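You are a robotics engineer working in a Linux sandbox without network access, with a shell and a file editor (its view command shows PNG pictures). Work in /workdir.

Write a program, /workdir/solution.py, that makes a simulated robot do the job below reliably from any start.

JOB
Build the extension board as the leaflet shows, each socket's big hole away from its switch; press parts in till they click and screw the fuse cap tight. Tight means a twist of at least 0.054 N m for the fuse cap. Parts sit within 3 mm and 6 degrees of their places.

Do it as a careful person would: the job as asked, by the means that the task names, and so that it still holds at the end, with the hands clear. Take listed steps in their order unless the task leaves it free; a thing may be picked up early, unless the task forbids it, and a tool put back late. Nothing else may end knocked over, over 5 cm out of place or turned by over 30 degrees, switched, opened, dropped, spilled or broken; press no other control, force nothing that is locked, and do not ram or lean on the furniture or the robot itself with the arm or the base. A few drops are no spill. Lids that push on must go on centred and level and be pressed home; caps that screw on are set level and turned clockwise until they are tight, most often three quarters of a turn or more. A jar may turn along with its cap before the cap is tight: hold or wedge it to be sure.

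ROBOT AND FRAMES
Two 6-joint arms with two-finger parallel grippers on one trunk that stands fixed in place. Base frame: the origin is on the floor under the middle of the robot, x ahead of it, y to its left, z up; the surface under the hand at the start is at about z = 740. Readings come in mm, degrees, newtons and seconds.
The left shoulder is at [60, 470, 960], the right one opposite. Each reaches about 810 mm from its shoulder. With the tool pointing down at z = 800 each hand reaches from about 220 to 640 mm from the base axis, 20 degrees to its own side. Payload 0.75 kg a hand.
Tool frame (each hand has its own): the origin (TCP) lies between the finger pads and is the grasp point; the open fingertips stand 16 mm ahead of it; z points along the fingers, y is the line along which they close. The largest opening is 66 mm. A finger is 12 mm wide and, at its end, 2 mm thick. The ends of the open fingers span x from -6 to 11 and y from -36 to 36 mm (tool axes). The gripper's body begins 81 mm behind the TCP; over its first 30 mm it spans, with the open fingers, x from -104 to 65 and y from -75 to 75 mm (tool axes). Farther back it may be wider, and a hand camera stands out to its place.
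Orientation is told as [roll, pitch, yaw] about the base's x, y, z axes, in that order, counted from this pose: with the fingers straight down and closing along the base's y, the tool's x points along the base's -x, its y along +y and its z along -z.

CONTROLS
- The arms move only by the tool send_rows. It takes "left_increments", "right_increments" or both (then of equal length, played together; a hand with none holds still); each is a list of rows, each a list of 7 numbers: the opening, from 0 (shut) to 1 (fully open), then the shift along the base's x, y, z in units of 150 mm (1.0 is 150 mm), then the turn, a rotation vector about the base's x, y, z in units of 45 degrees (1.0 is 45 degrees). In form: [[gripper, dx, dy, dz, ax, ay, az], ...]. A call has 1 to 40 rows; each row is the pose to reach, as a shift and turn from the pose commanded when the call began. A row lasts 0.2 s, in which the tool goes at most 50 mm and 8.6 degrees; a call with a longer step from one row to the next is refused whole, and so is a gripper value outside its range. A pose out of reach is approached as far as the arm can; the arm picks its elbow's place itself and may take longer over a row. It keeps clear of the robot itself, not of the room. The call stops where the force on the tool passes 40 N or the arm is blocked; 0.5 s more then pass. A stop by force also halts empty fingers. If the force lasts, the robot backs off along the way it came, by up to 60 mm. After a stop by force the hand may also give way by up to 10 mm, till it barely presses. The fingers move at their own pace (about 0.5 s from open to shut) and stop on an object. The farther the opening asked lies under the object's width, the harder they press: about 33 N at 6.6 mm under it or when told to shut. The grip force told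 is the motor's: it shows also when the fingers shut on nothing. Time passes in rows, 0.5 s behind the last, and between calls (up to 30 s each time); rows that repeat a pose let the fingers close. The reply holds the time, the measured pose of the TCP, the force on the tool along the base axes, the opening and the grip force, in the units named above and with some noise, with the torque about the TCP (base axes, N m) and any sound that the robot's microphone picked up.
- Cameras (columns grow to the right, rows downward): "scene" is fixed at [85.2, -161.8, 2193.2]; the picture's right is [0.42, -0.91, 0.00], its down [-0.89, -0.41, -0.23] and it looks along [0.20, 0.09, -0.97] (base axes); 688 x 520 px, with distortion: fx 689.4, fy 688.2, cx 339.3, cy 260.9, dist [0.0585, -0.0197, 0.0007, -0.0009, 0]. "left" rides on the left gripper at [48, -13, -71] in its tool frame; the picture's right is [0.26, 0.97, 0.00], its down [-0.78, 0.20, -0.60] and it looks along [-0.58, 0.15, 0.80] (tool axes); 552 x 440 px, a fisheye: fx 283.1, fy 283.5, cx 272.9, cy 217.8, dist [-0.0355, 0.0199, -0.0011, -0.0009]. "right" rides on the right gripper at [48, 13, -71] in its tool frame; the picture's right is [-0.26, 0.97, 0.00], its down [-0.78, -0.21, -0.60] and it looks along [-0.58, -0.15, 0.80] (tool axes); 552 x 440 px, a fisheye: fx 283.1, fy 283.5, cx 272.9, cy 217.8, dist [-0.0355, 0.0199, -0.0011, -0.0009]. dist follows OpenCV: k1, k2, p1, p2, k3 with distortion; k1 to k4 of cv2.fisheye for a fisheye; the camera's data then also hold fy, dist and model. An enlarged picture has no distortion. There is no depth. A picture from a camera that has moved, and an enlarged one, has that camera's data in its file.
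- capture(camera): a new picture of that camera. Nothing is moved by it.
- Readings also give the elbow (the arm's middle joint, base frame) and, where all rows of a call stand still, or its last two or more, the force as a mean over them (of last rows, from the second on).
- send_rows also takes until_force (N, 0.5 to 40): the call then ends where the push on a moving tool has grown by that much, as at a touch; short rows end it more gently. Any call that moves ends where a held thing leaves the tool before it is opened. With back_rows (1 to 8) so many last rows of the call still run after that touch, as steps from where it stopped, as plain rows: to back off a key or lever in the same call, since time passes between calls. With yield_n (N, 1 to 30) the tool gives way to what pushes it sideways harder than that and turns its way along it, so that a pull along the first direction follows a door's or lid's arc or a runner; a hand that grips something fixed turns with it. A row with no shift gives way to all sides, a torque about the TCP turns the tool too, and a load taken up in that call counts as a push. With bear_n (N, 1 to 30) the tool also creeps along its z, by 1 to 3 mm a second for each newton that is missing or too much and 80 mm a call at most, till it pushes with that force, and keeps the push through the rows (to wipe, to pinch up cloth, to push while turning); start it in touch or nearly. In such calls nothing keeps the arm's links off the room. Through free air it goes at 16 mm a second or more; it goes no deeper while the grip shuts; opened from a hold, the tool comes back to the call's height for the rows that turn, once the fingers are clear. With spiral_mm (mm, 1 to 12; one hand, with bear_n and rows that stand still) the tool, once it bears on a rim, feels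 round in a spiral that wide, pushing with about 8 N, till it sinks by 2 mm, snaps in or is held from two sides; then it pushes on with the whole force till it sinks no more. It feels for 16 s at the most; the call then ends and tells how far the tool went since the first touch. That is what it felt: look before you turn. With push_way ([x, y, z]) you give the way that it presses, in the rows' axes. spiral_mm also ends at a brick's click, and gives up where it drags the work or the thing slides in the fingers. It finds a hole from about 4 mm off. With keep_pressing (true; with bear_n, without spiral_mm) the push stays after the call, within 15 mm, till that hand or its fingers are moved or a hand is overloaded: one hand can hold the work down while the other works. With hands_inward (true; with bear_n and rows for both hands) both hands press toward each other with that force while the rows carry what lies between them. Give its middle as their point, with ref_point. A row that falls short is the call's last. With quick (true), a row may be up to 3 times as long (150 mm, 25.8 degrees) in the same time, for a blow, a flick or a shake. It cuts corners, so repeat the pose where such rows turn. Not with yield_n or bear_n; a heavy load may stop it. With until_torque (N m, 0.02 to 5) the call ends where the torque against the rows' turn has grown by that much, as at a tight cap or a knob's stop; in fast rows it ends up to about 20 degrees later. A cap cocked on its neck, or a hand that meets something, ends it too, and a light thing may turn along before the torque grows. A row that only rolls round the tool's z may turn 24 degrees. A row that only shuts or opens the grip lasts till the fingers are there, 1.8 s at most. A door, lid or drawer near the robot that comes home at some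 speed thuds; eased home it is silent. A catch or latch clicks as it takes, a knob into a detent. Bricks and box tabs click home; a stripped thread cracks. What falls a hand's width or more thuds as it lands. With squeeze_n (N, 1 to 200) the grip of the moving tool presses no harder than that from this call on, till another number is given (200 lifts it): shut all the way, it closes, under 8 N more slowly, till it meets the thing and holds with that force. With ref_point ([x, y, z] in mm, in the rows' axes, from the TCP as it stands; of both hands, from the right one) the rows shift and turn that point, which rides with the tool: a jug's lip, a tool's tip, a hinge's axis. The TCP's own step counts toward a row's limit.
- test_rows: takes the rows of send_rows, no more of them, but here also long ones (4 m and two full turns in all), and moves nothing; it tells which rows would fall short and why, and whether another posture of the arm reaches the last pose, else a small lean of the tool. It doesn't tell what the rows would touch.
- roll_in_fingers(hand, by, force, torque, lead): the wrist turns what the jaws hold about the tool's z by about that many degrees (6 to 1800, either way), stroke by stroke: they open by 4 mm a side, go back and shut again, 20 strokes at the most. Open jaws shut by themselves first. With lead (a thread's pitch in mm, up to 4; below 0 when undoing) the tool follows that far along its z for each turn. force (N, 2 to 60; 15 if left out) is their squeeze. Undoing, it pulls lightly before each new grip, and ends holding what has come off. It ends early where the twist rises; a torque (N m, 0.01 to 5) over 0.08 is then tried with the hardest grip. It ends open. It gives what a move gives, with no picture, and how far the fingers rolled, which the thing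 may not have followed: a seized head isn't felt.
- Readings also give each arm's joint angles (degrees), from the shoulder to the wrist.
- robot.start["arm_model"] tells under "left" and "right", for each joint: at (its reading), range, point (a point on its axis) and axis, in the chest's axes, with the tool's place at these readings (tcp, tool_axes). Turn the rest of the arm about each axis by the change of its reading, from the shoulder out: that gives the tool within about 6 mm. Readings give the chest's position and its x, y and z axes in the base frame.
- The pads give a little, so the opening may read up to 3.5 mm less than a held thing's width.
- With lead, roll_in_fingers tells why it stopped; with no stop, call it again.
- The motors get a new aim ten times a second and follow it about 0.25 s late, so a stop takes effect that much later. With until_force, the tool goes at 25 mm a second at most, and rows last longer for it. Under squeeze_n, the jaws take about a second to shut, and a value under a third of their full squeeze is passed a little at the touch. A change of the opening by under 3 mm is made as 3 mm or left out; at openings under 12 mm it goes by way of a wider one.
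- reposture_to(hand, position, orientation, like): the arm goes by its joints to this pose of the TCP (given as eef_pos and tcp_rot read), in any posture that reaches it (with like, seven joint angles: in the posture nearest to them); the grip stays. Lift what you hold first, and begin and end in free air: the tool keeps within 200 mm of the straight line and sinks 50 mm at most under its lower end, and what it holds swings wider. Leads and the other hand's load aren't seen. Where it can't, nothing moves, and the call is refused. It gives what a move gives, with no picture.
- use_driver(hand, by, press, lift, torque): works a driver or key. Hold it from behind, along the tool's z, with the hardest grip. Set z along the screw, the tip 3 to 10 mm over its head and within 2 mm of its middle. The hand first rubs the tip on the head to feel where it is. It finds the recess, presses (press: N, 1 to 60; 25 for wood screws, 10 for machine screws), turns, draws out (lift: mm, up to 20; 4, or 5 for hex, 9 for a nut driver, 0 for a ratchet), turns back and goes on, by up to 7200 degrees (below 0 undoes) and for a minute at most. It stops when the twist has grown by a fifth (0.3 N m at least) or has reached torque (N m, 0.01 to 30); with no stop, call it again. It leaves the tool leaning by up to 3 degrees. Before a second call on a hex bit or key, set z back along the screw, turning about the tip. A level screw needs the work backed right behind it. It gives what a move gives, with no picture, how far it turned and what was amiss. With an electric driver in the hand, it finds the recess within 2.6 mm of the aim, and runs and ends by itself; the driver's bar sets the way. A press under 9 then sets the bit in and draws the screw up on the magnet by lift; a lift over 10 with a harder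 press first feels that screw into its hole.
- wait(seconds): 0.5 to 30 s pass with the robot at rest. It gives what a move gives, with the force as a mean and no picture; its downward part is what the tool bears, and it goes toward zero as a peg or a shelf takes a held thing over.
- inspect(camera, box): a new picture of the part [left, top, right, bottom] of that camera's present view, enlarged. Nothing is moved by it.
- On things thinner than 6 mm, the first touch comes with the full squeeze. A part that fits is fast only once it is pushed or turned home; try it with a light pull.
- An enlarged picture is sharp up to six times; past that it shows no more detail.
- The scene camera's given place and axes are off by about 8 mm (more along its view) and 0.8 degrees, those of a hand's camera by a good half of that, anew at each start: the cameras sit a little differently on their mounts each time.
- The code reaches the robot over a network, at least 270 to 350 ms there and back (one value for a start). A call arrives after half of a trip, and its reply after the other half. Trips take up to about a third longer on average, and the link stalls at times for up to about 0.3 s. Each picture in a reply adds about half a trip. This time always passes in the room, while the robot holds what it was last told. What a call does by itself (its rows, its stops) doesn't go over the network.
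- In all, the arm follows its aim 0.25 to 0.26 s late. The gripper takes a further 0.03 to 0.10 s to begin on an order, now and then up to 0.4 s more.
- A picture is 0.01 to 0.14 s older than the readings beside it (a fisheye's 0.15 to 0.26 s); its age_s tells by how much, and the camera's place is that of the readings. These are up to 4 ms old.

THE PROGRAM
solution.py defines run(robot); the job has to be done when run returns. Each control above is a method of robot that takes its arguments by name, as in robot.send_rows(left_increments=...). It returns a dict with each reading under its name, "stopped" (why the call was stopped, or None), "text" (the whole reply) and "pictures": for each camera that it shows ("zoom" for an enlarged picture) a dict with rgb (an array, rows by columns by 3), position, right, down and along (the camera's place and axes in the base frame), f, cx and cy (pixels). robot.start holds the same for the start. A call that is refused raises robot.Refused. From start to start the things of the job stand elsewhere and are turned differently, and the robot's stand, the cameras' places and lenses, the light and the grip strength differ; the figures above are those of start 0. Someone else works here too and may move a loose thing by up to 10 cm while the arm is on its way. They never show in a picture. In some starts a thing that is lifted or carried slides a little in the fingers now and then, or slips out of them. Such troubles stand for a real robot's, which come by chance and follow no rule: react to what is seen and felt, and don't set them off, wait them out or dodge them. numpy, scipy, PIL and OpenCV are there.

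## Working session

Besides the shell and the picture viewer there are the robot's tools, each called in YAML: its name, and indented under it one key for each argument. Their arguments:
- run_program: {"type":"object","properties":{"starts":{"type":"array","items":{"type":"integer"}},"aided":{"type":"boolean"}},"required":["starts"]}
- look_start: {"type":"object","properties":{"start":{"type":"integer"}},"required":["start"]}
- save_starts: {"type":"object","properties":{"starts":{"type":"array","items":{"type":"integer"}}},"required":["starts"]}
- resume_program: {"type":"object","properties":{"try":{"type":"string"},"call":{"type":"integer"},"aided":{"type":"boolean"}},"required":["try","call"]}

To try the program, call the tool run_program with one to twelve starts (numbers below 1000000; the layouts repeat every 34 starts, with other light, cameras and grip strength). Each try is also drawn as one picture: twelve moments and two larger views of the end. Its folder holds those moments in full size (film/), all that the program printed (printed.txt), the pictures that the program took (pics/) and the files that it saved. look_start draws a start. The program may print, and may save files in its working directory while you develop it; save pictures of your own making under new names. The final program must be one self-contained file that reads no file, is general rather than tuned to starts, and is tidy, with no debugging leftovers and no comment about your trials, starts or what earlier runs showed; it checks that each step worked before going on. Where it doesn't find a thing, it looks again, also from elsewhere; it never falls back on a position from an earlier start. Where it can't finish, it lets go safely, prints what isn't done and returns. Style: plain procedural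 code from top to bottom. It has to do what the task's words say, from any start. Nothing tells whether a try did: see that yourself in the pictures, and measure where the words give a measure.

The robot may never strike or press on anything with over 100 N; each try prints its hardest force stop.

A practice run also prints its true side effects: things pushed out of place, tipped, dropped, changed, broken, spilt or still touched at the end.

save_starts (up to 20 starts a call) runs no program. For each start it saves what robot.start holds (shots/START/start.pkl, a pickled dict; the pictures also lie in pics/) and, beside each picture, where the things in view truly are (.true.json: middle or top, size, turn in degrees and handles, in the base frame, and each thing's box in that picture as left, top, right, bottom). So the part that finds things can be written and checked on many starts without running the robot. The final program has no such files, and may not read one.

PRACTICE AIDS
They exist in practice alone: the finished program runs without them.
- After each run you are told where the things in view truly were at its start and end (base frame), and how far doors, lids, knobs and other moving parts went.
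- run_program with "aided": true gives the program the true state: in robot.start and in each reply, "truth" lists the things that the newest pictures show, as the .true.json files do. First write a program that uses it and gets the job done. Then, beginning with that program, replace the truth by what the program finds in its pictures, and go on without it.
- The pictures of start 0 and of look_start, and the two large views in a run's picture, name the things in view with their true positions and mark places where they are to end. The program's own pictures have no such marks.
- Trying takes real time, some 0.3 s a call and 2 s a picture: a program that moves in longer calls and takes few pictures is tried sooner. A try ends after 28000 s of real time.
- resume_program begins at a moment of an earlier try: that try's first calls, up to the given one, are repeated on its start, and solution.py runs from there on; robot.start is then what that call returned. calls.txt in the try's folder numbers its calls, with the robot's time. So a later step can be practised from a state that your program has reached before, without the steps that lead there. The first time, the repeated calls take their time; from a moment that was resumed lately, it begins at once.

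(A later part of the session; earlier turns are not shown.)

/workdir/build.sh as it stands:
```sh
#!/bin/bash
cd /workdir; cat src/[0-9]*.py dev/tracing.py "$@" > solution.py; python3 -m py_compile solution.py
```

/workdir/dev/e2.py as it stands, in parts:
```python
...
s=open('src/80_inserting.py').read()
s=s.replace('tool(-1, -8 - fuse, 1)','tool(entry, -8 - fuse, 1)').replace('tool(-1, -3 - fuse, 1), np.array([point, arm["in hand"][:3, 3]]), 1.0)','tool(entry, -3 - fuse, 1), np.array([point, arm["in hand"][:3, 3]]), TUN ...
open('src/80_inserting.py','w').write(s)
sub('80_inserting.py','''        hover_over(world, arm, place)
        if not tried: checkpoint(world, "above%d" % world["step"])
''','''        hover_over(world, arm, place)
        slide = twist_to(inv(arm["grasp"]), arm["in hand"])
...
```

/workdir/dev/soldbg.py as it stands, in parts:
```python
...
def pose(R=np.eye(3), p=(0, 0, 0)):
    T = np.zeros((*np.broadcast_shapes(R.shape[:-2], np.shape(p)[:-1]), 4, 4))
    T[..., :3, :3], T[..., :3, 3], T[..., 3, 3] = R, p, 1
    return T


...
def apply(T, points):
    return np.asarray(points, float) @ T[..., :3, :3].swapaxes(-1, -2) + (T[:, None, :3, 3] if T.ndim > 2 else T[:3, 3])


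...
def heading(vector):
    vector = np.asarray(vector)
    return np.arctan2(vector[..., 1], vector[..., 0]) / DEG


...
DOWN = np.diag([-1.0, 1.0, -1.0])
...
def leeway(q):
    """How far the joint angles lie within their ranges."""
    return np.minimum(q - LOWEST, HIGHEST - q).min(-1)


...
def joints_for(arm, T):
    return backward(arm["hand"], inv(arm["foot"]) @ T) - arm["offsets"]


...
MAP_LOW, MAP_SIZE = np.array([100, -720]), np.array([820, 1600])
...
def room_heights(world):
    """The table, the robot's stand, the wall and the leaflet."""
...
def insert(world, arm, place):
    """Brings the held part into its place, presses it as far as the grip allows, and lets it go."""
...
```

```bash
cd /workdir && cat src/80* src/85* src/90*
```

```text
# ---------------------------------------------------------------- putting parts in
# A part is tilted so that one corner of its foot dips into the hole, with room to spare. The corner is
# then moved against the hole's walls, and the part is righted as it goes down along them. The frame and
# the cover are guided over too short a way for that, so they are lined up closely and lowered level.

STEPS = [(name, at(20, y, 6)) for name, (y, _) in RAIL_PLACES.items()]
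STEPS += [("surge guard", at(-108, 0, 6)), ("frame", at(0, 0, 29)), ("charger", at(-106, 24, 24))]
STEPS += [("socket", at(x, 24, 24)) for x in COLUMNS] + [("switch", at(x, -30, 24)) for x in COLUMNS]
STEPS += [("holder", at(-113, -30, 24)), ("lamp", at(-86, -30, 24)), ("cover", at(0, 0, 40))]
STEPS += [("fuse", at(-113, -30, 40)), ("cap", at(-113, -30, 52))]
# Each kind's foot: its size and its tilts along x and y; the room that its corner is given; and how far
# under the rim it lies when dipped, when fully worked in and when seated. The cap goes over its neck, so
# its foot is that neck and its room lies outward.
FEET = {kind: dict(zip(("size", "tilts", "spare", "dip", "depth", "guide"), map(np.array, values)))
        for kinds, *values in (
            (RAIL_PLACES, (200, 12), (2.3, 23), (4.5, 2.8), 4.3, 8, 7),
            (["surge guard"], (24, 40), (17, 10), 2.8, 3.8, 6, 5.5),
            (["frame"], (260, 104), (0, 0), 0, 0, 4.5, 5),
            (["charger"], (18, 40), (24, 11), 2.8, 4.7, 13, 16),
            (["socket"], (36, 40), (12, 11), 2.8, 4.7, 13, 16),
            (["switch"], (18, 25), (24, 18), 2.8, 4.5, 13, 16),
            (["holder"], (14, 14), (24, 24), 2.0, 3.6, 13, 16),
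            (["lamp"], (10, 10), (24, 24), 1.8, 3.0, 13, 16),
            (["cover"], (240, 93), (0, 0), 0, 0, 3.5, 12),
            (["fuse"], (6, 6), (24, 24), 1.2, 2.2, 13, 20),
            (["cap"], (13, 13), (10, 10), -1.2, 1.6, 4, 8))
        for kind in kinds}


def look_at_board(world, arm, picture, place, doubt, but=None):
    T = world["board"]["pose"]
    others = [fingers(arm)] + ([(MODELS[arm["held"]["kind"]], held_pose(arm))] if arm["held"] else [])
    others += [(MODELS[but["kind"]], but["pose"])] if but else []
    covariance = about(T, apply(T, place[:3, 3]), (doubt, doubt, 1.0), (0.3, 0.3, doubt / 3))
    fit = locate(picture, board_model(world, but), T, covariance, others)
    trace("board", fit and round(fit["score"], 2), fit and twist_to(T @ place, fit["pose"] @ place), picture=picture, fits=[fit])
    if not fit or fit["score"] < 0.3:
        raise Setback("the board isn't where it was")
    move_board(world, fit["pose"])


def line_up(world, arm, place, doubt):
    """Finds both the held part and the board in a picture."""
    kind = arm["held"]["kind"]
    low, high = bounds(kind)
    rim = frame_points(low[0] - 45, high[0] + 45, low[1] - 45, high[1] + 45, FEET[kind]["guide"], 30)
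    picture = hand_picture(world, arm, np.vstack([surroundings(kind, held_pose(arm), 6),
                                                  apply(world["board"]["pose"] @ place, rim)]))
    look_in_hand(arm, picture, [(board_model(world), world["board"]["pose"])])
    look_at_board(world, arm, picture, place, doubt)


def hover_over(world, arm, place):
    """Lines the held part up from above its place. A long part hides too much, so it is held aside for that."""
    kind, board = arm["held"]["kind"], world["board"]["pose"]
    above = raised(board @ place @ inv(arm["in hand"]), HOVER + release_height(kind))
    if kind in LONG:
        shifts = np.array(list(itertools.product(range(-120, 121, 40), range(-120, 121, 40), (10, 40, 70))))
        tools, rim = shifted(above, shifts), frame_points(-134, 134, -56, 56, 34, 10)
        fine = (leeway(joints_for(arm, tools)) > 3) & (clearances(relief(world)[2:], tools, hand_points(arm))[0] > 20)
        merits = np.sqrt(share_in_sight(arm, tools, apply(board, rim[np.abs(rim[:, 0]) > 90])))
        merits += 2 * fine - np.linalg.norm(shifts, axis=1) / 800
        trace("aside", shifts[merits.argmax()], merits.max())
        travel(world, arm, joints_for(arm, tools[merits.argmax()] if fine.any() else above))
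        line_up(world, arm, place, 4)
    travel(world, arm, joints_for(arm, above))
    if kind not in LONG:
        line_up(world, arm, place, 4)


def corners_of(kind):
    """The ways in which the foot of a part can lead: toward its corners, or all round."""
    if kind in ROUND:
        return list(rz(np.arange(0, 360, 45))[:, :2, 0])
    return list(np.array([(1, 1), (-1, 1), (-1, -1), (1, -1)]))


def dipped(kind, corner, sideways, depth, tilt):
    """The pose, from its seat, of a tilted part whose corner lies so far beyond its place and under the rim."""
    foot = FEET[kind]
    angles, point = foot["tilts"] * corner * tilt, np.r_[corner * foot["size"] / 2, 0]
    shift = np.r_[corner * sideways, foot["guide"] - depth]
    return pose(rot((-angles[1], angles[0], 0)), point + shift) @ pose(p=-point)


def tilted_poses(kind):
    """For each corner, the poses from its seat in which a part leans most on its way in."""
    return np.array([[dipped(kind, corner, 0, 4, tilt) for tilt in ((1, 1), (kind not in LONG, 1))]
                     for corner in corners_of(kind)])


def best_corner(world, arm, place, tried):
    """The corner with which the hand has most room, and that rather pushes the board back than away."""
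    kind, seat = arm["held"]["kind"], world["board"]["pose"] @ place
    maps, corners = relief(world), corners_of(kind)
    tools = seat @ tilted_poses(kind) @ inv(arm["in hand"])
    room, tools = leeway(joints_for(arm, tools)).min(1), tools[:, 0]
    q, final = joints_for(arm, tools), joints_for(arm, seat @ inv(arm["in hand"]))
    tips = clearances(maps[:1], tools, opened(TIP_POINTS, arm["opening"]))[0]
    points = np.vstack([opened(ROOT_POINTS, arm["opening"]), BODY_POINTS])
    body = clearances(maps[1:2], tools, points)[0]
    drift = seat[:2, :2].T @ (world["board"]["pose"] - world["home"])[:2, 3]
    eye = apply(tools, arm["camera"][None, :3, 3])[:, 0] - tools[:, :3, 3]
    costs = (np.abs(q - final).max(1) / 15 + np.maximum(8 - room, 0) * 3 + np.maximum(1 - tips, 0)
             + np.maximum(6 - body, 0) * 3 + 50 * near_stand(arm, q, points)
             + np.array(corners) @ (drift * FEET[kind]["spare"]) / 25
             + np.maximum(0.65 - eye[:, 2] / np.linalg.norm(eye, axis=1), 0) * 12
             + [2 * sum(np.array_equal(corner, other) for other in tried) for corner in corners])
    trace("corners", costs, room.round(), tips.round(), body.round())
    if room[costs.argmin()] < 0:
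        raise Setback(f"the arm can't tilt the {kind} into its place")
    return corners[costs.argmin()]


def height_left(world, arm, place):
    """How far the highest corner of the held part's foot stands above its seat."""
    foot = level(rectangle(*FEET[arm["held"]["kind"]]["size"]), 0)
    return apply(inv(world["board"]["pose"] @ place) @ held_pose(arm), foot)[:, 2].max()


def lower_in(world, arm, place):
    """Takes the held plate level down into its place, from where it has come to rest just above it."""
    foot = FEET[arm["held"]["kind"]]

    def tool(depth):
        return raised(world["board"]["pose"] @ place, foot["guide"] - depth) @ inv(arm["in hand"])

    glide(world, arm, tool(-9), 15)
    line_up(world, arm, place, 2)
    arrive(world, arm, tool(-3.5), apply(arm["in hand"], [(-100, 0, 0), (100, 0, 0)]), 0.7)
    trace("above", off(world, arm, place))
    sink(world, arm, tool(foot["depth"]), arm["in hand"][:3, 3])
    trace("lowered", off(world, arm, place))


def work_in(world, arm, place, corner):
    """Takes the held part from above its hole down into it, with this corner leading."""
    kind = arm["held"]["kind"]
    size, _, spare, dip, depth, guide = FEET[kind].values()
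    long, over_fuse = kind in LONG, 13 * (kind == "cap")
    entry = -0.45 if kind in ROUND else -1

    def tool(sideways, depth, tilt):
        seat = world["board"]["pose"] @ place
        return seat @ dipped(kind, corner, sideways * spare, depth, tilt) @ inv(arm["in hand"])

    glide(world, arm, tool(entry, -8 - over_fuse, 1), 15)
    if not long:
        line_up(world, arm, place, 2)
    point = apply(arm["in hand"], np.r_[corner * size / 2, 0])
    arrive(world, arm, tool(entry, -3 - over_fuse, 1), np.array([point, arm["in hand"][:3, 3]]), 1.0)
    trace("above", corner, cstate(world, arm, place, corner))
    sink(world, arm, tool(entry, dip, 1), point)
    trace("dipped", cstate(world, arm, place, corner), arm["force"])
    # A stage: sideways in x and y (in spares), depth, tilt along x and y, push along x and y, and its rows.
    # The board gives way to the push, so the part keeps on moving to stay in touch with the walls.
    righted = min(depth, 2 * dip + 1)
    stages = [(entry, entry, dip, 1, 1, 0, 0, 0)]
    if long:
        stages += [(0.6, -1, dip + 0.5, 1, 1, 1, 0, 4), (0.9, -1, dip + 0.5, 0, 1, 1, 0, 4)]
    stages += [(1.0 if long else 0.7, 0.7, dip + 1, not long, 1, 1, 1, 4),
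               (1.1 if long else 0.9, 1.0, (dip + 1 + righted) / 2, (not long) / 2, 0.5, 1, 1, 4),
               (1.2, 1.2, righted, 0, 0, 1, 1, 4), (0, 0, depth, 0, 0, 0, 0, 3)]
    for a, b in zip(stages, stages[1:]):
        rows = np.linspace(a, b, b[-1] + 1)[1:]
        tools = np.array([tool(row[:2], row[2], row[3:5]) for row in rows])
        path = joints_for(arm, tools)
        pushes = (rows[:, 5:7] * corner * np.copysign(0.4, spare)) @ (world["board"]["pose"] @ place)[:3, :2].T
        strains = [strain(arm, q, apply(true_pose(arm, q), point), push) for q, push in zip(path, pushes)]
        follow(world, arm, path, strains)
        trace("stage", cstate(world, arm, place, corner), arm["force"])
        if apply(tool_pose(arm), point)[2] - apply(tools[-1], point)[2] > 4.5:
            break
    relax(world, arm)


def has_entered(world, arm, place):
    """True if the held part is seen over its seat, with all of its foot under the rim."""
    line_up(world, arm, place, 3)
    kind = arm["held"]["kind"]
    least = 1 if kind == "cap" else min(0.4 * min(FEET[kind]["depth"], FEET[kind]["guide"]), 3)
    trace("in?", round(height_left(world, arm, place), 1), off(world, arm, place))
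    return (FEET[kind]["guide"] - height_left(world, arm, place) > least
            and norm((held_pose(arm) - world["board"]["pose"] @ place)[:2, 3]) < 3.5)


def lift_out(world, arm):
    """Lifts the held part off its place. False if the board comes along; both are then set down again."""
    kind, low, board = arm["held"]["kind"], true_pose(arm, arm["target"]), world["board"]["pose"]
    carried = inv(tool_pose(arm)) @ board
    rise(world, arm, 8 + FEET[kind]["guide"] + 13 * (kind == "cap"))
    picture = hand_picture(world, arm, surroundings(kind, held_pose(arm), 45))
    others = [fingers(arm), (MODELS[kind], held_pose(arm))]
    fits = [locate(picture, board_model(world), T, about(T, held_pose(arm)[:3, 3], 2, 1.5), others)
            for T in (board, tool_pose(arm) @ carried)]
    stayed, came = (fit["score"] if fit else 0 for fit in fits)
    trace("lifted", round(stayed, 2), round(came, 2), picture=picture, fits=fits)
    if came < max(stayed + 0.1, 0.4):
        return True
    glide(world, arm, low, 4)
    relax(world, arm)
    return False


def press(world, arm, point, forces):
    """Pushes down at a point, harder each time, till something clicks."""
    push, before, clicks = strain(arm, arm["target"], point, -UP), 0, arm["clicks"]
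    for force in forces:
        ramp = np.r_[np.linspace(before, force, 5)[1:], force]
        reply, before = follow(world, arm, [arm["target"]] * 5, np.outer(ramp, push), pressing=True), force
        trace("press", force, twist_to(true_pose(arm, arm["target"]), tool_pose(arm)), arm["force"])
        if arm["clicks"] > clicks or reply["stopped"]:
            break
    follow(world, arm, [arm["target"]] * 2, pressing=True)


def press_with_fingertips(world, thing, offset):
    """Presses on a part, this far along it from its middle, with the shut fingers of the better placed hand."""
    kind, arms = thing["kind"], list(world["arms"].values())
    spot = apply(thing["place"], (offset, -7 if kind in PLATES else 0, bounds(kind)[1][2]))
    maps, point = relief(world), apply(world["board"]["pose"], spot)
    tools = pose(ATTITUDES, point - ATTITUDES @ FINGERTIP)
    costs = np.array([tool_costs(arm, maps, raised(tools, 6), np.zeros(len(tools)), True) for arm in arms])
    if not np.isfinite(costs.min()):
        raise Setback(f"no hand can press on the {kind}")
    arm, T = arms[costs.min(1).argmin()], tools[costs.min(0).argmin()]
    park(world, but=arm)
    arm["grip"], clicks = 0, arm["clicks"]
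    travel(world, arm, joints_for(arm, raised(T, 40)))
    picture = hand_picture(world, arm, box_corners(point - 70, point + (70, 70, 0)))
    look_at_board(world, arm, picture, pose(p=spot), 4, thing)
    T = shifted(T, apply(world["board"]["pose"], spot) - point)
    arrive(world, arm, raised(T, 4 + thing["height"]), FINGERTIP[None], 1.2)
    glide(world, arm, T, 3)
    forces = (8,) if kind == "fuse" else (12, 20) if kind in RAIL_PLACES else (12, 20, 27, 34, 41, 48)
    press(world, arm, apply(T, FINGERTIP), forces)
    thing["clicked"] = arm["clicks"] > clicks
    arm["grip"] = 0
    rise(world, arm)
    return arm


def look_at_seat(world, arm, thing):
    """Notes how high a part that was let go stands above its seat. Outside its hole it is loose again."""
    kind, place, guide = thing["kind"], thing["place"], FEET[thing["kind"]]["guide"]
    if kind in LONG:
        sights = [world["board"]["pose"][:3, :3] @ rx(slant) @ -UP for slant in (40, -40)]
        arm = bring_camera(world, surroundings(kind, thing["pose"], 0), 230, sights) or arm
    picture = hand_picture(world, arm, surroundings(kind, thing["pose"], 35))
    look_at_board(world, arm, picture, place, 4, thing)
    others = [fingers(arm), (board_model(world, thing), world["board"]["pose"])]
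    swing = min(12, 600 / np.ptp(bounds(kind), axis=0).max())
    inside, outside = (locate(picture, MODELS[kind], raised(thing["pose"], height), covariance, others, good=0.9)
                       for height, covariance in ((1, spread((0.3, 0.3, guide / 3), (1, 1, swing / 12))),
                                                  (guide, spread((5, 5, 2), swing))))
    scores = [fit["score"] if fit else 0 for fit in (inside, outside)]
    trace("seat", kind, np.array(scores), [twist_to(np.eye(4), inv(thing["pose"]) @ fit["pose"]) for fit in (inside, outside) if fit], picture=picture, fits=[inside])
    if max(scores) < 0.4:
        thing.update(state="gone", pose=raised(thing["pose"], guide), propped=True)
        raise Setback(f"the {kind} isn't at its place")
    T = outside["pose"] if scores[1] > scores[0] + (0.25 if kind in RAIL_PLACES else 0.1) else inside["pose"]
    thing["height"] = apply(inv(thing["pose"]) @ T, level(rectangle(*FEET[kind]["size"]), 0))[:, 2].max()
    if thing["height"] > (4 if kind in RAIL_PLACES else guide - 1):
        thing.update(state="loose", pose=T, propped=True)
        raise Setback(f"the {kind} lies outside its place")


def is_home(world, arm, thing):
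    """The rails and the fuse only rest in their seats; all other parts click."""
    if thing["clicked"]:
        return True
    look_at_seat(world, arm, thing)
    return thing["kind"] in (*RAIL_PLACES, "fuse") and thing["height"] < (4 if thing["kind"] == "fuse" else 2)


def release_height(kind):
    """How far above its seat a part is let go, where the fingers can't follow it all the way."""
    return float(FEET[kind]["guide"] - FEET[kind]["depth"] + 1.5) if kind in ("cover", "fuse", "cap") else 0.0


def insert(world, arm, place):
    """Brings the held part into its place, presses it as far as the grip allows, and lets it go."""
    thing, tried, clicks = arm["held"], [], arm["clicks"]
    kind = thing["kind"]
    park(world, but=arm)
    for attempt in range(5):
        hover_over(world, arm, place)
        slide = twist_to(inv(arm["grasp"]), arm["in hand"])
        if kind not in ("fuse", *RAIL_PLACES) and (norm(slide[3:]) > 10 or slide[2] > 3 or norm(slide[:3]) > 6):
            raise Setback(f"the {kind} has slid in the fingers")
        if not attempt: checkpoint(world, "above%d" % world["step"])
        if kind in PLATES:
            lower_in(world, arm, place)
        else:
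            tried.append(best_corner(world, arm, place, tried))
            work_in(world, arm, place, tried[-1])
        if has_entered(world, arm, place) or not lift_out(world, arm):
            break
    else:
        raise Setback(f"the {kind} doesn't go in")
    trace("TRIES", kind, attempt + 1)
    if kind == "cap":
        turn_cap(world, arm, clear_turn(world, arm, arm["target"])[1])
    elif not release_height(kind) and arm["clicks"] == clicks:
        glide(world, arm, raised(true_pose(arm, arm["target"]), -max(height_left(world, arm, place) - 1, 0)), 3)
        if arm["clicks"] == clicks:
            press(world, arm, apply(world["board"]["pose"] @ place, middle(kind)),
                  (12,) if kind in RAIL_PLACES else (12, 20, 27))
    thing.update(state="seated", place=place, pose=world["board"]["pose"] @ place, height=0.0,
                 clicked=arm["clicks"] > clicks)
    let_go(world, arm, 9 if kind == "cap" else 2.5)
    thing["clicked"] = arm["clicks"] > clicks
    rise(world, arm)
    return thing


# ---------------------------------------------------------------- screwing the cap on
# The wrist turns it stroke by stroke with a light grip, which slips before the thread could strip.

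PITCH, TWIST, CAP_GRIP = 2.0, 0.08, 23.0


def clear_turn(world, arm, q):
    """The widest range of the last joint in which the hand's body keeps clear of everything."""
    angles = np.arange(-156.0, 157, 4)
    path = np.c_[np.tile(q[:5], (len(angles), 1)), angles]
    gaps = clearances(relief(world)[2:], true_pose(arm, path), BODY_POINTS)[0]
    blocked = np.r_[-1, np.flatnonzero((gaps < 5) | near_stand(arm, path, BODY_POINTS)), len(angles)]
    widest = np.diff(blocked).argmax()
    if np.diff(blocked)[widest] < 10:
        raise Setback("the hand has no room to turn the cap")
    return angles[blocked[widest] + 1], angles[blocked[widest + 1] - 1]


def turn_cap(world, arm, last):
    """One clockwise stroke up to this angle of the last joint; True if the growing twist ended it."""
    set_grip(world, arm, 0, squeeze_n=10)
    angles = np.arange(0, last - arm["target"][5], 8)[1:]
    if not len(angles):
        return False
    path = joints_for(arm, raised(true_pose(arm, arm["target"]), -PITCH * angles / 360))
    path[:, 5] += angles
    reply = follow(world, arm, path, pressing=True, until_torque=TWIST)
    trace("stroke", angles[-1], arm["joints"][5], twist_to(true_pose(arm, path[-1]), tool_pose(arm))[:3], reply[arm["hand"] + "_moment"], arm["force"], arm["opening"])
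    return "torque" in (reply["stopped"] or "")


def screw_tight(world, cap):
    """Goes on till the cap is right down and has twice stopped the wrist."""
    def grip_pose(R):
        return pose(R, apply(cap["pose"], (0, 0, cap["height"] + CAP_GRIP)))

    def upright(arm):
        return np.r_[joints_for(arm, raised(grip_pose(DOWN), 30))[:5], 0]

    arm, stops = min(world["arms"].values(), key=lambda arm: (leeway(upright(arm)) < 2, is_parked(arm))), 0
    park(world, but=arm)
    for _ in range(12):
        q = upright(arm)
        q[5], last = clear_turn(world, arm, joints_for(arm, grip_pose(DOWN)))
        arm["grip"] = 40
        travel(world, arm, q)
        look_at_seat(world, arm, cap)
        if stops >= 2 and cap["height"] < 1.5:
            return
        T = grip_pose(true_pose(arm, q)[:3, :3])
        arrive(world, arm, raised(T, 8), np.array([(0, 0, 9)]), 0.8)
        glide(world, arm, T, 3)
        stops = stops + 1 if turn_cap(world, arm, last) else 0
        set_grip(world, arm, 40)
        rise(world, arm, 30)
    raise Setback("the cap doesn't get tight")


# ---------------------------------------------------------------- the job

def get_ready(world):
    """Maps the table and calibrates both arms."""
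    for postures in (PARKED, ASIDE):
        for hand, arm in world["arms"].items():
            reposture(world, arm, postures[hand])
        try:
            survey(world, scene_view(world))
            break
        except Setback as setback:
            print(f"Looking again: {setback}.")
    else:
        raise Setback("the board and the leaflet aren't to be found")
    trace([(t["kind"], round(t["merit"], 2)) for t in world["things"]])
    for arm in world["arms"].values():
        if not persist(world, calibrate, arm):
            raise Setback(f"the {arm['hand']} arm can't be calibrated")
    world["room"] = room_heights(world)
    persist(world, remap)
    persist(world, bring_nearer)


def follow_cover(world, place):
    """Only in its place can a cover lie as low as that on the board. It then shows where the board has got to."""
    for cover in things_of(world, "cover"):
        error = twist_to(world["board"]["pose"] @ place, cover["pose"])
        if norm(error[:2]) < 40 and abs(error[2]) < 6.5 and abs(error[5]) < 30:
            move_board(world, nudged(world["board"]["pose"], error * (1, 1, 0, 0, 0, 1)))


def part_in(world, kind, place):
    """The part that is in this place already, be it put in or fallen in; None if there is none."""
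    if kind == "cover":
        follow_cover(world, place)
    board = world["board"]["pose"]
    for thing in things_of(world, kind, STANDING):
        if thing["state"] == "seated" and norm((thing["place"] - place)[:3, 3]) < 1:
            return thing
        for T in equivalents(kind, thing["pose"]) if thing["state"] == "loose" else ():
            error = twist_to(board @ place, T)
            if norm(error[:2]) < 2 and error[2] < FEET[kind]["guide"] - 2 and norm(error[3:]) < 9:
                thing.update(state="seated", place=place, pose=board @ place, height=max(error[2], 0), clicked=False)
                return thing
    return None


def fit_part(world, kind, place):
    """Does one step of the leaflet, going on from wherever an earlier attempt has left it."""
    thing = part_in(world, kind, place)
    if thing is None:
        arm = next((arm for arm in world["arms"].values() if arm["held"]), None)
        if arm is None:
            move = fetch(world, kind, raised(world["board"]["pose"] @ place, release_height(kind)))
            arm = move["arm"]
            arm["place"] = pose((inv(world["board"]["pose"]) @ move["to"])[:3, :3], place[:3, 3])
        thing = insert(world, arm, arm["place"])
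        if kind != "cap" and is_home(world, arm, thing):
            return
    if kind == "cap":
        return screw_tight(world, thing)
    for offset in (22, -30, 74) if kind in LONG else (0, 0):
        if thing["clicked"] or is_home(world, press_with_fingertips(world, thing, offset), thing):
            return
    raise Setback(f"the {kind} doesn't go home")


def clear_hands(world, keep=()):
    """Lifts the hands off the work and puts down what they hold, but for these kinds."""
    for arm in world["arms"].values():
        if not arm["held"] and arm["grip"] == 0 and arm["opening"] > 3:
            set_grip(world, arm, arm["opening"] + 8)
        if tool_pose(arm)[2, 3] < TABLE + 110:
            rise(world, arm)
        if arm["held"] and arm["held"]["kind"] not in keep:
            put_aside(world, arm)


def withdraw(world):
    clear_hands(world)
    park(world)


def persist(world, step, *arguments):
    """True once the step is done. After a setback, or a fit that breaks down, the map is renewed."""
    for attempt in range(8):
        try:
            if attempt:
                clear_hands(world, keep=["fuse"])
                remap(world)
            step(world, *arguments)
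            return True
        except (Setback, ValueError, world["robot"].Refused) as setback:
            print(f"Setback: {setback}.")
    return False


def run(robot):
    robot = Counted(robot)
    world = {"robot": robot, "arms": {hand: new_arm(robot.start, hand) for hand in HANDS}, "moves": 0}
    TRACE["world"] = world
    take_readings(world, robot.start)
    try:
        get_ready(world)
    except (Setback, robot.Refused) as setback:
        print(f"Nothing is done: {setback}.")
        return
    checkpoint(world, "cal")
    build(world, 0)


def build(world, first):
    for number, (kind, place) in list(enumerate(STEPS))[first:]:
        world["step"] = number
        trace("=====", number, kind)
        if not persist(world, fit_part, kind, place):
            print("Not done:", ", ".join(kind for kind, _ in STEPS[number:]) + ".")
            break
        checkpoint(world, "done%d" % number)
    else:
        print("The extension board is built and its fuse cap is tight.")
    if not persist(world, withdraw):
        print("The hands aren't parked.")
```

```bash
cd /workdir && cat dev/lg.py && python3 dev/lg.py 077_start76 18 0 70 '.' | cut -c1-230
```

```text
import sys,re
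run,step=sys.argv[1],sys.argv[2]
skip=int(sys.argv[3]) if len(sys.argv)>3 else 0;n=int(sys.argv[4]) if len(sys.argv)>4 else 60
pat=sys.argv[5] if len(sys.argv)>5 else '.'
t=open('runs/%s/log.txt'%run).read()
t=t.split('===== %s '%step)[1].split('=====')[0] if step!='-' else t.split('=====')[0]
L=[l for l in t.split('\n') if not re.search('CHECKPOINT|corners',l) and re.search(pat,l)]
for l in L[skip:skip+n]:
    l=re.sub(r'-?\d+\.\d\d+',lambda m:'%.1f'%float(m.group()) if abs(float(m.group()))>1 else ('%.2f'%float(m.group())).replace('0.','.'),l)
    l=re.sub(r'\s+',' ',l.replace('array','').replace(',','').replace('(','').replace(')','')).replace('[ ','[').replace(' ]',']')
    print(l[:150])
print(len(L),'lines')
cap 
[929] plan cap right False 0.6 22.3 34 [446.5 -46.5 740.] [362.7 -100.6 740.] tilts [5 5] 
[932] look cap .94 [-1.1 -1.6 -.27 .59 -.33 .36] #234
[932] bore 1.0 
[935] at grasp [-.87 -.25 -.38 .15 -.14 .09] [1.1 0.7 1.9] 
[936] shut 20.2 22.3 [-1.9 -.98 -1.7 -0.1 .22 -0.] [-5.9 -7.2 3.5] 
[938] in hand cap [.34 0.8 .76] [.59 .06 0.3 -.17 .42 0.3] #235
[940] in hand cap [.91 .83 0.8] [.59 .06 0.3 -.17 .42 0.3] #236
[942] put down [.76 1.6 -.65 .25 -.18 -.09] [-3.5 -4.8 8.2] 
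[945] plan cap right False 0.6 22.3 34 [362.7 -100.6 740.] [431.3 -149.1 740.] tilts [0 0] 
[947] look cap .98 [1.4 1.3 -.38 -.31 -.34 .66] #237
[947] bore 1.0 
[950] at grasp [-.64 0.2 -.51 -.22 .01 .36] [0.1 0.9 2.7] 
[951] shut 20.9 22.3 [-.66 .09 -1.2 -.18 0.1 .26] [-1.2 -0.6 6.3] 
[953] in hand cap [.87 .82 .74] [0. 0. -0. -0. -0. 0.] #238
[955] in hand cap [.85 .81 .74] [0. 0. -0. 0. -0. 0.] #239
[957] put down [.96 .73 -.14 .16 .19 -.18] [-2.5 -2.1 10.3] 
[960] plan cap right False 0.6 22.3 34 [431.3 -149.1 740.] [333.6 -91.0 740.] tilts [0 0] 
[962] look cap .98 [.68 1.9 -.09 -0.2 -.47 2.4] #240
[962] bore 1.0 
[966] at grasp [.37 .54 .89 .02 .05 .11] [1.6 0.8 1.6] 
[967] shut 20.9 22.3 [.02 .14 -.35 -.29 -.02 .02] [-0.4 0.1 4.4] 
[969] in hand cap [0.6 .81 .76] [.12 .05 .13 -.48 -.33 .08] #241
[971] in hand cap [.93 .85 .79] [.12 .05 .13 -.48 -.33 .08] #242
[973] put down [.23 1.6 -.06 .26 -.25 .01] [0. -0.3 10.5] 
[976] plan cap right False 0.6 22.3 34 [333.6 -91.0 740.] [329.2 3.9 740.] tilts [0 0] 
[978] look cap 1.0 [.99 2.7 -.46 0.3 0.3 1.3] #243
[978] bore 1.0 
[981] at grasp [-.52 .33 -.35 .08 .32 -.09] [0.8 1.6 2.4] 
[982] shut 20.4 22.3 [-0.6 .14 -.73 -.03 .24 .12] [-0.1 -1.6 4.8] 
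[984] in hand cap [.48 .83 .76] [-.24 -.23 -.28 -.53 -.03 0.1] #244
[987] in hand cap [.83 .81 .77] [-.24 -.23 -.28 -.53 -.03 0.1] #245
[989] put down [.24 .98 -.38 .05 .27 -.21] [0.4 -0.1 9.6] 
[992] plan cap left False 0.6 22.3 34 [329.2 3.9 740.] [298.5 -10.3 740.] tilts [0 0] 
[995] look cap .95 [-1.3 1.6 -.25 -.55 -.12 -3.6] #246
[995] bore 1.1 
[999] at grasp [-.44 -.52 .81 -.03 -0.2 .04] [1. -1.2 1.8] 
[1000] shut 20.6 22.3 [-1.0 -.53 .12 -.02 .02 .13] [-1.5 3.6 3.5] 
[1002] in hand cap [.57 .87 .81] [.12 -.17 -.25 .22 1.2 -0.1] #247
[1004] in hand cap [.95 .87 .81] [.12 -.17 -.25 .22 1.2 -0.1] #248
[1006] put down [-2.5 1.1 .15 .09 0.3 -.42] [-2.6 4. 6.7] 
[1009] plan cap left False 0.6 22.3 34 [298.5 -10.3 740.] [301.5 53.6 740.] tilts [0 0] 
[1011] look cap .92 [-2.3 1.3 -.22 -.22 -.24 -5.1] #249
[1011] bore 1.0 
[1013] at grasp [-.69 1.8 .28 .57 .22 .04] [-1.1 2.4 1.8] 
[1014] shut 20.6 22.3 [.02 .58 -.05 .37 -.08 -.05] [1. -1.5 6.4] 
[1016] in hand cap [.34 .84 .76] [-1.1 -.14 -.72 0.4 -.38 -.11] #250
[1018] in hand cap [.67 .84 .78] [-.94 -.07 -.69 .41 -.72 .15] #251
[1020] put down [.53 .13 .71 .05 .08 .15] [-0.9 0.9 8.5] 
[1023] plan cap left False 0.6 22.3 34 [301.5 53.6 740.] [477.5 424.0 740.] tilts [0 0] 
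[1025] look cap .95 [.18 1.8 -.27 .51 .33 -3.3] #252
[1025] bore 1.0 
[1028] at grasp [.05 .65 0.6 .26 .15 0.1] [-0.5 -0.1 2.] 
[1029] shut 20.9 22.3 [.05 .66 .39 .24 .05 0.2] [-0.7 -0.2 5.5] 
[1031] in hand cap [.48 .85 .79] [-.04 -.28 -.59 .65 -.26 .19] #253
[1033] in hand cap [.87 .84 .76] [-.04 -.28 -.59 .65 -.26 .19] #254
[1035] put down [.59 1.1 -.21 -.03 -.11 .34] [-0.1 0.3 5.] 
[1038] plan cap left False 0.6 22.3 34 [477.5 424.0 740.] [316.8 15.2 740.] tilts [0 0] 
[1040] look cap .96 [0.7 1.4 -.49 .14 -0.4 -2.8] #255
[1040] bore 1.0 
[1042] at grasp [.99 .12 1.6 -.16 -.27 -.19] [0.8 -0.7 1.7] 
[1043] shut 20.9 22.3 [.89 .22 1.3 -.16 -.26 .01] [0. -0.6 4.9] 
[1045] in hand cap [.61 .85 0.8] [-.13 -.13 -.21 .43 0.3 .06] #256
[1047] in hand cap [.91 .87 .81] [-.13 -.13 -.21 .43 0.3 .06] #257
[1049] put down [-.33 -.48 .35 .03 -0.1 -.34] [-0.4 0.2 8.] 
Setback: the cap doesn't come into a good grip.
[1064] look cap 1.0 [-.96 -.95 -.69 .03 .01 -.84] #258
[1064] bore .99 
[1064] plan cap left False 0.6 22.3 34 [315.8 14.3 739.3] [328.5 117.0 739.3] tilts [0 0] 
[1066] look cap .98 [.49 .15 .26 -.48 -.18 -.22] #259
536 lines
```

```bash
cd /workdir && python3 dev/lg.py 077_start88 17 0 50 '.' | cut -c1-230
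```

```text
fuse 
[819] plan fuse right True 19.9 6 16 [593.5 -42.7 744.] [440.3 184.0 788.9] tilts [40 40] 
[822] look block 0.9 [1.5 -.63 1.0 -.33 -.04 .14] #203
[825] at grasp [-.08 .17 -0. .05 -.19 -.17] [-2.7 -2.5 2.1] 
[826] shut 4.8 6 [-.26 .18 -.45 .17 -.05 -.15] [-8.5 -4.4 3.2] 
[828] in hand fuse [.81 .93 .85] [.13 0.2 -.08 -.25 .81 -0.2] #204
[830] in hand fuse [.62 .86 .83] [.66 .02 .05 -.08 .97 -.12] #205
[830] board .86 [-1.6 0.9 .61 .14 -.08 .07] #206
Setback: the arm can't tilt the fuse into its place.
[843] in hand fuse [.65 0.9 .34] [.02 -.14 -.29 .21 .31 .09] #207
[843] board 0.9 [-0.6 -1.2 -1.1 -.06 0.1 -.05] #208
Setback: the arm can't tilt the fuse into its place.
[856] in hand fuse [.92 0.9 .32] [.02 -.14 -.29 .21 .31 .09] #209
[856] board .94 [.27 .41 -.26 .03 .08 .07] #210
Setback: the arm can't tilt the fuse into its place.
[869] in hand fuse [.81 .88 .35] [-0.2 .17 -.44 -.26 .16 -.34] #211
[869] board .88 [-.36 .27 -.69 -.05 0.1 -.04] #212
Setback: the arm can't tilt the fuse into its place.
[882] in hand fuse [0.9 .86 .31] [-0.2 .17 -.44 -.26 .16 -.34] #213
[882] board 0.9 [0.1 -.33 .35 .18 -.05 .03] #214
Setback: the arm can't tilt the fuse into its place.
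[895] in hand fuse [.71 .86 .33] [.33 .18 -.14 0. .65 .01] #215
[895] board .93 [.22 .31 .19 .08 -.03 .01] #216
Setback: the arm can't tilt the fuse into its place.
[908] in hand fuse [.61 .84 .84] [-.12 -.01 -2.6 .34 -1.2 .34] #217
[908] board .91 [-.27 -0.3 -0.3 -.12 .09 -.01] #218
Setback: the arm can't tilt the fuse into its place.
[921] in hand fuse [.94 .84 .27] [-.12 -.01 -2.6 .34 -1.2 .34] #219
[921] board .84 [.15 .32 -.37 .13 .05 -.01] #220
Setback: the arm can't tilt the fuse into its place.
Not done: fuse cap.
[923] in hand fuse [.98 .87 .89] [-.12 -.01 -2.6 .34 -1.2 .34] #221
[925] put down [1.6 -.49 1.9 .36 -.06 -.07] [-6.2 -2.9 4.7] 
33 lines
```

```bash
cd /workdir && ls runs/077_start76 | head -60 | tr '\n' ' '; echo; cat dev/tracing.py dev/dbg.py; cat dev/r_ck.py dev/cov2.py
```

```text
calls.txt ck_above0.pkl ck_above1.pkl ck_above10.pkl ck_above11.pkl ck_above12.pkl ck_above13.pkl ck_above14.pkl ck_above15.pkl ck_above16.pkl ck_above17.pkl ck_above2.pkl ck_above3.pkl ck_above4.pkl ck_above5.pkl ck_above6.pkl ck_above7.pkl ck_above8.pkl ck_above9.pkl ck_cal.pkl ck_done0.pkl ck_done1.pkl ck_done10.pkl ck_done11.pkl ck_done12.pkl ck_done13.pkl ck_done14.pkl ck_done15.pkl ck_done16.pkl ck_done17.pkl ck_done2.pkl ck_done3.pkl ck_done4.pkl ck_done5.pkl ck_done6.pkl ck_done7.pkl ck_done8.pkl ck_done9.pkl film film.png log.txt o001.jpg o002.jpg o003.jpg o004.jpg o005.jpg o006.jpg o007.jpg o008.jpg o009.jpg o010.jpg o011.jpg o012.jpg o013.jpg o014.jpg o015.jpg o016.jpg o017.jpg o018.jpg o019.jpg 
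import pickle,time,os,sys
from PIL import Image
np.set_printoptions(precision=2,suppress=True,linewidth=220)
TRACE={'n':0,'world':None}
import builtins
def log(*a,**k):
    with open('log.txt','a') as f: builtins.print(*a,file=f)
def print(*a,**k):
    log(*a);builtins.print(*a,flush=True)
def trace(*a,picture=None,fits=()):
    tag=''
    if picture is not None:
        TRACE['n']+=1;tag='#%d'%TRACE['n']
        im=(255*(picture['rgb']/255.)**.7).astype(np.uint8)
        for r in fits:
            if r is None: continue
            px=project(picture,apply(r['pose'],r['edges']['points']))[0]
            for (u,v),m in zip(px,r['matched']):
                cv2.circle(im,(int(round(u)),int(round(v))),1,(0,255,0) if m>.5 else (255,0,255),-1)
        Image.fromarray(im).save('o%03d.jpg'%TRACE['n'],quality=88)
        pickle.dump({'jpg':cv2.imencode('.jpg',picture['rgb'],[1,96])[1],**{k:v for k,v in picture.items() if k not in('rgb','smooth')},
           'fits':[r and r['pose'] for r in fits],'tag':a[:2],'arms':{h:{k:v for k,v in arm.items() if k!='lens'} for h,arm in TRACE['world']['arms'].items()},
           'things':TRACE['world']['things']},open('p%03d.pkl'%TRACE['n'],'wb'))
    log('[%d]'%TRACE['world']['robot'].calls,*[str(x).replace('np.float64','') for x in a],tag,flush=True)
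KNOWN=('time_s','eef_pos','tcp_rot','wrist_force','mean force','moment','opening','gripper_force','joint angles','elbow','chest position','chest axes','stops so far')
class Counted:
    def __init__(s,robot,calls=0): s.r=robot;s.calls=calls;s.start=robot.start;s.Refused=robot.Refused;s.last=robot.start
    def __getattr__(s,name):
        def f(**k):
            r=getattr(s.r,name)(**k);s.calls+=1;s.last=r
            extra=[l for l in r['text'].split('\n') if l.split(':')[0].replace('left_','').replace('right_','') not in KNOWN and 'joints allow' not in l and name!='inspect']
            if extra: log('[%d] ROBOT'%s.calls,name,' | '.join(extra)[:400])
            return r
        return f
def checkpoint(world,name):
    pickle.dump({**{k:v for k,v in world.items() if k not in('robot','room','table')},'table':np.packbits(world['table']),'calls':world['robot'].calls,'start':{'pictures':{'scene':world['robot'].start['pictures']['scene']}}},open('ck_%s.pkl'%name,'wb'))
    log('CHECKPOINT',name,world['robot'].calls)
def restore(robot,f):
    w=pickle.load(open(f,'rb'));w['robot']=Counted(robot,w['calls']);w['robot'].start=w['start'];TRACE['world']=w
    w['table']=np.unpackbits(w['table']).reshape(MAP_SIZE)>0;w['room']=room_heights(w);take_readings(w,robot.start);return w
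TUNE={}
def off(world,arm,place): 
    P=inv(world['board']['pose']@place)@held_pose(arm);return np.r_[P[:3,3],rotvec(P[:3,:3])]
def cstate(world,arm,place,sg):
    F=FEET[arm['held']['kind']];a,b=F['size'];guide=F['guide']
    M=inv(world['board']['pose']@place)@held_pose(arm);c=np.r_[sg*(a,b)/2,0]
    p=apply(M,c)-c
    return np.r_[(rz(-heading(sg))[:2,:2]@p[:2] if arm['held']['kind'] in ROUND else p[:2]*np.sign(sg))*np.sign(F['spare']),guide-p[2],rotvec(M[:3,:3])]
_scene_tiles=scene_tiles
def scene_tiles(world):
    tiles=_scene_tiles(world)
    if not os.path.exists('tiles.pkl'): pickle.dump([{k:v for k,v in t.items() if k!='smooth'} for t in tiles],open('tiles.pkl','wb'))
    return tiles
def run(robot):
    d,ck,step=RESUME
    world=restore(robot,'/workdir/runs/%s/ck_%s.pkl'%(d,ck))
    PREP(world)
    for number,(kind,place) in list(enumerate(STEPS))[step:LAST+1]:
        world['step']=number;trace('=====',number,kind)
        if not persist(world,fit_part,kind,place): print('not done',kind);break
        checkpoint(world,'done%d'%number)
    persist(world,withdraw)
import sys,glob,re,pickle
sys.path.insert(0,'/workdir/dev')
from soldbg import *
import builtins
for d in sys.argv[1:]:
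    t=open(d+'/log.txt').read()
    if '===== 16' not in t: continue
    t=t.split('===== 16 ')[1].split('=====')[0].split('\n')
    last=None
    for i,l in enumerate(t):
        m=re.search(r'board .*#(\d+)',l)
        if m: last=int(m.group(1))
        if ' in? ' in l:
            P=pickle.load(open('%s/p%03d.pkl'%(d,last),'rb'))
            arm=next(a for a in P['arms'].values() if a['held'])
            B=P['fits'][0];T=inv(B)@tool_pose(arm);C=T@arm['in hand']
            o=arm['opening']
            tips=np.array([(x,s*(o/2+y),16) for x in (-2.2,7.8) for y in (0,1.7) for s in (1,-1)])
            p=apply(T,tips);inner=p[:,1]>-20
            b=apply(T,BODY_POINTS)
            builtins.print(d[-2:],arm['hand'][0],'tilt %2.0f'%angle_between(-T[:3,2],UP),'tip %.1f'%p[inner,2].min(),'cov %.1f'%(C[2,3]-40),'body %.0f'%b[:,2].min(),arm['joints'].round(),'aim-q',(arm['aim']-arm['joints']).round(1),'F',arm['force'].round())
```

```bash
cd /workdir && ./build.sh dev/dbg.py && cp solution.py dev/soldbg.py && cat > dev/off.py <<'EOF'
import sys,pickle,builtins
sys.path.insert(0,'/workdir/dev')
import soldbg
from soldbg import *
P=builtins.print
soldbg.trace=lambda *a,**k:None
def load(run,ck):
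    w=pickle.load(open('/workdir/runs/%s/ck_%s.pkl'%(run,ck),'rb'))
    w['table']=np.unpackbits(w['table']).reshape(MAP_SIZE)>0;w['room']=room_heights(w);return w
EOF
cat > dev/t1.py <<'EOF'
from off import *
import glob,os
for d in sorted(glob.glob('/workdir/runs/07[17]_*'))+sorted(glob.glob('/workdir/runs/06[45]_*')):
    r=os.path.basename(d)
    cks=[k for k in range(19) if os.path.exists(d+'/ck_done%d.pkl'%k)]
    if not cks: continue
    w=pickle.load(open(d+'/ck_done%d.pkl'%cks[-1],'rb'))
    B,H=w['board']['pose'],w['home']
    f=apply(B,(-113,-30,52))
    P(r,cks[-1],'home',H[:2,3].round(),round(heading(H[:3,0])),'now',B[:2,3].round(),round(heading(B[:3,0])),'holder',f[:2].round(),'home holder',apply(H,(-113,-30,52))[:2].round(),[round(float(leeway(joints_for(a,pose(DOWN,f+(0,0,53)))))) for a in w['arms'].values()],[a['foot'][:2,3].round() for a in w['arms'].values()])
EOF
cd dev && python3 t1.py
```

```text
071_start56 18 home [428. 195.] -91 now [431. 190.] -93 holder [407. 305.] home holder [401. 308.] [35, -9] [array([ 5., -3.]), array([-25.,  -7.])]
071_start58 18 home [474. 234.] 88 now [479. 235.] 86 holder [502. 120.] home holder [499. 120.] [23, -9] [array([3., 0.]), array([-3., -1.])]
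071_start59 18 home [420. 168.] -90 now [426. 163.] -90 holder [396. 276.] home holder [390. 281.] [36, -9] [array([-15., -11.]), array([-27., -14.])]
071_start60 18 home [455. 178.] -88 now [457. 174.] -89 holder [426. 287.] home holder [420. 290.] [37, -9] [array([20., -7.]), array([11., -8.])]
071_start62 18 home [455.  31.] 90 now [457.  28.] 85 holder [476. -88.] home holder [484. -82.] [-9, 18] [array([26., -3.]), array([-7., -9.])]
071_start65 18 home [418. 164.] -90 now [422. 158.] -89 holder [390. 270.] home holder [388. 277.] [37, -9] [array([-21., -13.]), array([-24., -18.])]
071_start66 18 home [420.  32.] -90 now [419.  36.] -90 holder [388. 148.] home holder [390. 145.] [42, -9] [array([-6., 10.]), array([-18.,   4.])]
071_start68 15 home [435.  38.] -91 now [434.  47.] -93 holder [410. 161.] home holder [407. 151.] [41, -9] [array([ 4., 20.]), array([-3., 11.])]
071_start69 18 home [391. 214.] -90 now [385. 214.] -89 holder [353. 327.] home holder [361. 327.] [28, -9] [array([ 11., -17.]), array([  8., -16.])]
071_start70 18 home [433. 118.] -90 now [436. 115.] -91 holder [408. 229.] home holder [403. 231.] [36, -9] [array([12., -9.]), array([ -2., -10.])]
071_start71 18 home [492. 172.] -90 now [495. 166.] -90 holder [465. 279.] home holder [462. 285.] [44, -9] [array([ 2., -9.]), array([ 16., -11.])]
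071_start72 18 home [430.  87.] -88 now [432.  92.] -87 holder [396. 204.] home holder [396. 199.] [42, -9] [array([-2., -4.]), array([-5., -5.])]
077_start76 17 home [457. 142.] 87 now [464. 140.] 87 holder [489.  26.] home holder [480.  28.] [-2, -9] [array([ 17., -12.]), array([  5., -15.])]
077_start79 18 home [471. 120.] -89 now [470. 115.] -89 holder [438. 227.] home holder [440. 233.] [37, -8] [array([30.,  0.]), array([25., -2.])]
077_start80 16 home [386.   5.] -88 now [394.   2.] -90 holder [363. 115.] home holder [353. 117.] [41, -8] [array([-7., -7.]), array([-9., -9.])]
077_start81 18 home [419.  58.] -90 now [422.  56.] -90 holder [391. 169.] home holder [390. 171.] [41, -9] [array([-26.,  -5.]), array([-10.,  -8.])]
077_start85 0 home [493. 193.] -90 now [500. 193.] -91 holder [471. 307.] home holder [464. 306.] [41, -9] [array([-11.,  17.]), array([-17.,  16.])]
077_start86 18 home [440. 136.] -91 now [443. 132.] -90 holder [413. 245.] home holder [411. 249.] [40, -9] [array([10., 10.]), array([0., 9.])]
077_start87 18 home [445.  11.] -91 now [446.  17.] -91 holder [418. 130.] home holder [416. 124.] [38, -9] [array([ 6., -6.]), array([ 1., -9.])]
077_start88 16 home [449.  64.] -94 now [461.  69.] -95 holder [440. 184.] home holder [428. 179.] [37, -9] [array([-6., 18.]), array([ 8., 12.])]
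077_start89 18 home [453. 181.] -87 now [461. 191.] -85 holder [421. 301.] home holder [418. 292.] [38, -9] [array([-3., 13.]), array([21.,  9.])]
077_start90 18 home [425. 203.] -90 now [427. 201.] -90 holder [398. 314.] home holder [395. 316.] [34, -9] [array([-6., -2.]), array([-9., -5.])]
077_start92 18 home [451. 220.] 88 now [445. 226.] 84 holder [464. 110.] home holder [478. 106.] [27, -9] [array([-23., -17.]), array([-19., -21.])]
064_start35 18 home [388. 222.] -89 now [385. 224.] -88 holder [352. 336.] home holder [356. 335.] [28, -9] [array([  7., -12.]), array([ 10., -11.])]
064_start36 18 home [424. 128.] -90 now [424. 126.] -91 holder [396. 239.] home holder [394. 240.] [35, -9] [array([-6., -2.]), array([-4., -6.])]
064_start37 18 home [493. 182.] -90 now [495. 178.] -89 holder [463. 291.] home holder [464. 296.] [43, -9] [array([4., 4.]), array([8., 2.])]
064_start38 18 home [435. 100.] -88 now [442.  95.] -89 holder [409. 208.] home holder [400. 212.] [43, -9] [array([-0.,  3.]), array([3., 5.])]
064_start39 18 home [480. 179.] -91 now [495. 177.] -88 holder [462. 289.] home holder [451. 292.] [42, -9] [array([-4.,  1.]), array([-1., -6.])]
064_start42 18 home [427. 161.] 88 now [428. 160.] 82 holder [442.  44.] home holder [453.  47.] [13, -9] [array([-17.,   1.]), array([-16.,  -7.])]
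064_start97 18 home [492.  76.] -92 now [495.  72.] -93 holder [471. 187.] home holder [465. 190.] [38, -9] [array([ 13., -14.]), array([ -7., -14.])]
064_start98 18 home [452.  55.] -89 now [458.  51.] -90 holder [429. 165.] home holder [420. 167.] [41, -9] [array([  7., -10.]), array([ 14., -13.])]
065_start43 18 home [424.  41.] 78 now [425.  41.] 75 holder [425. -76.] home holder [430. -76.] [-9, 31] [array([-0.,  5.]), array([17., -2.])]
065_start44 18 home [507. 249.] -87 now [514. 249.] -92 holder [487. 363.] home holder [471. 360.] [39, -9] [array([ 7., 17.]), array([18., 15.])]
065_start45 18 home [430. 123.] -89 now [433. 125.] -88 holder [400. 237.] home holder [399. 235.] [37, -8] [array([-10.,   1.]), array([-15.,  -0.])]
065_start46 18 home [393.  12.] -88 now [398.  14.] -86 holder [361. 125.] home holder [359. 124.] [42, -8] [array([-5., -3.]), array([-3., -6.])]
065_start47 18 home [421.  84.] -91 now [425.  86.] -95 holder [405. 201.] home holder [394. 198.] [41, -9] [array([-23.,  28.]), array([-17.,  30.])]
065_start49 18 home [456. 232.] -87 now [458. 234.] -86 holder [420. 345.] home holder [421. 343.] [36, -8] [array([  5., -25.]), array([ 14., -25.])]
065_start51 17 home [503. 179.] -89 now [509. 176.] -87 holder [473. 287.] home holder [472. 292.] [41, -9] [array([-7., -4.]), array([ 6., -6.])]
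065_start52 18 home [414. 141.] -91 now [445. 152.] -87 holder [409. 264.] home holder [385. 255.] [41, -9] [array([-19.,  14.]), array([-20.,  13.])]
065_start53 18 home [431.  35.] -91 now [425.  21.] -94 holder [403. 136.] home holder [403. 149.] [36, -9] [array([-2., 19.]), array([-16.,  17.])]
065_start54 18 home [440.  42.] -94 now [447.  29.] -96 holder [429. 145.] home holder [418. 157.] [35, -9] [array([-19.,  -4.]), array([ 1., -9.])]
065_start55 18 home [457. 170.] -87 now [465. 167.] -88 holder [431. 279.] home holder [421. 281.] [39, -9] [array([2., 0.]), array([22., -6.])]
```

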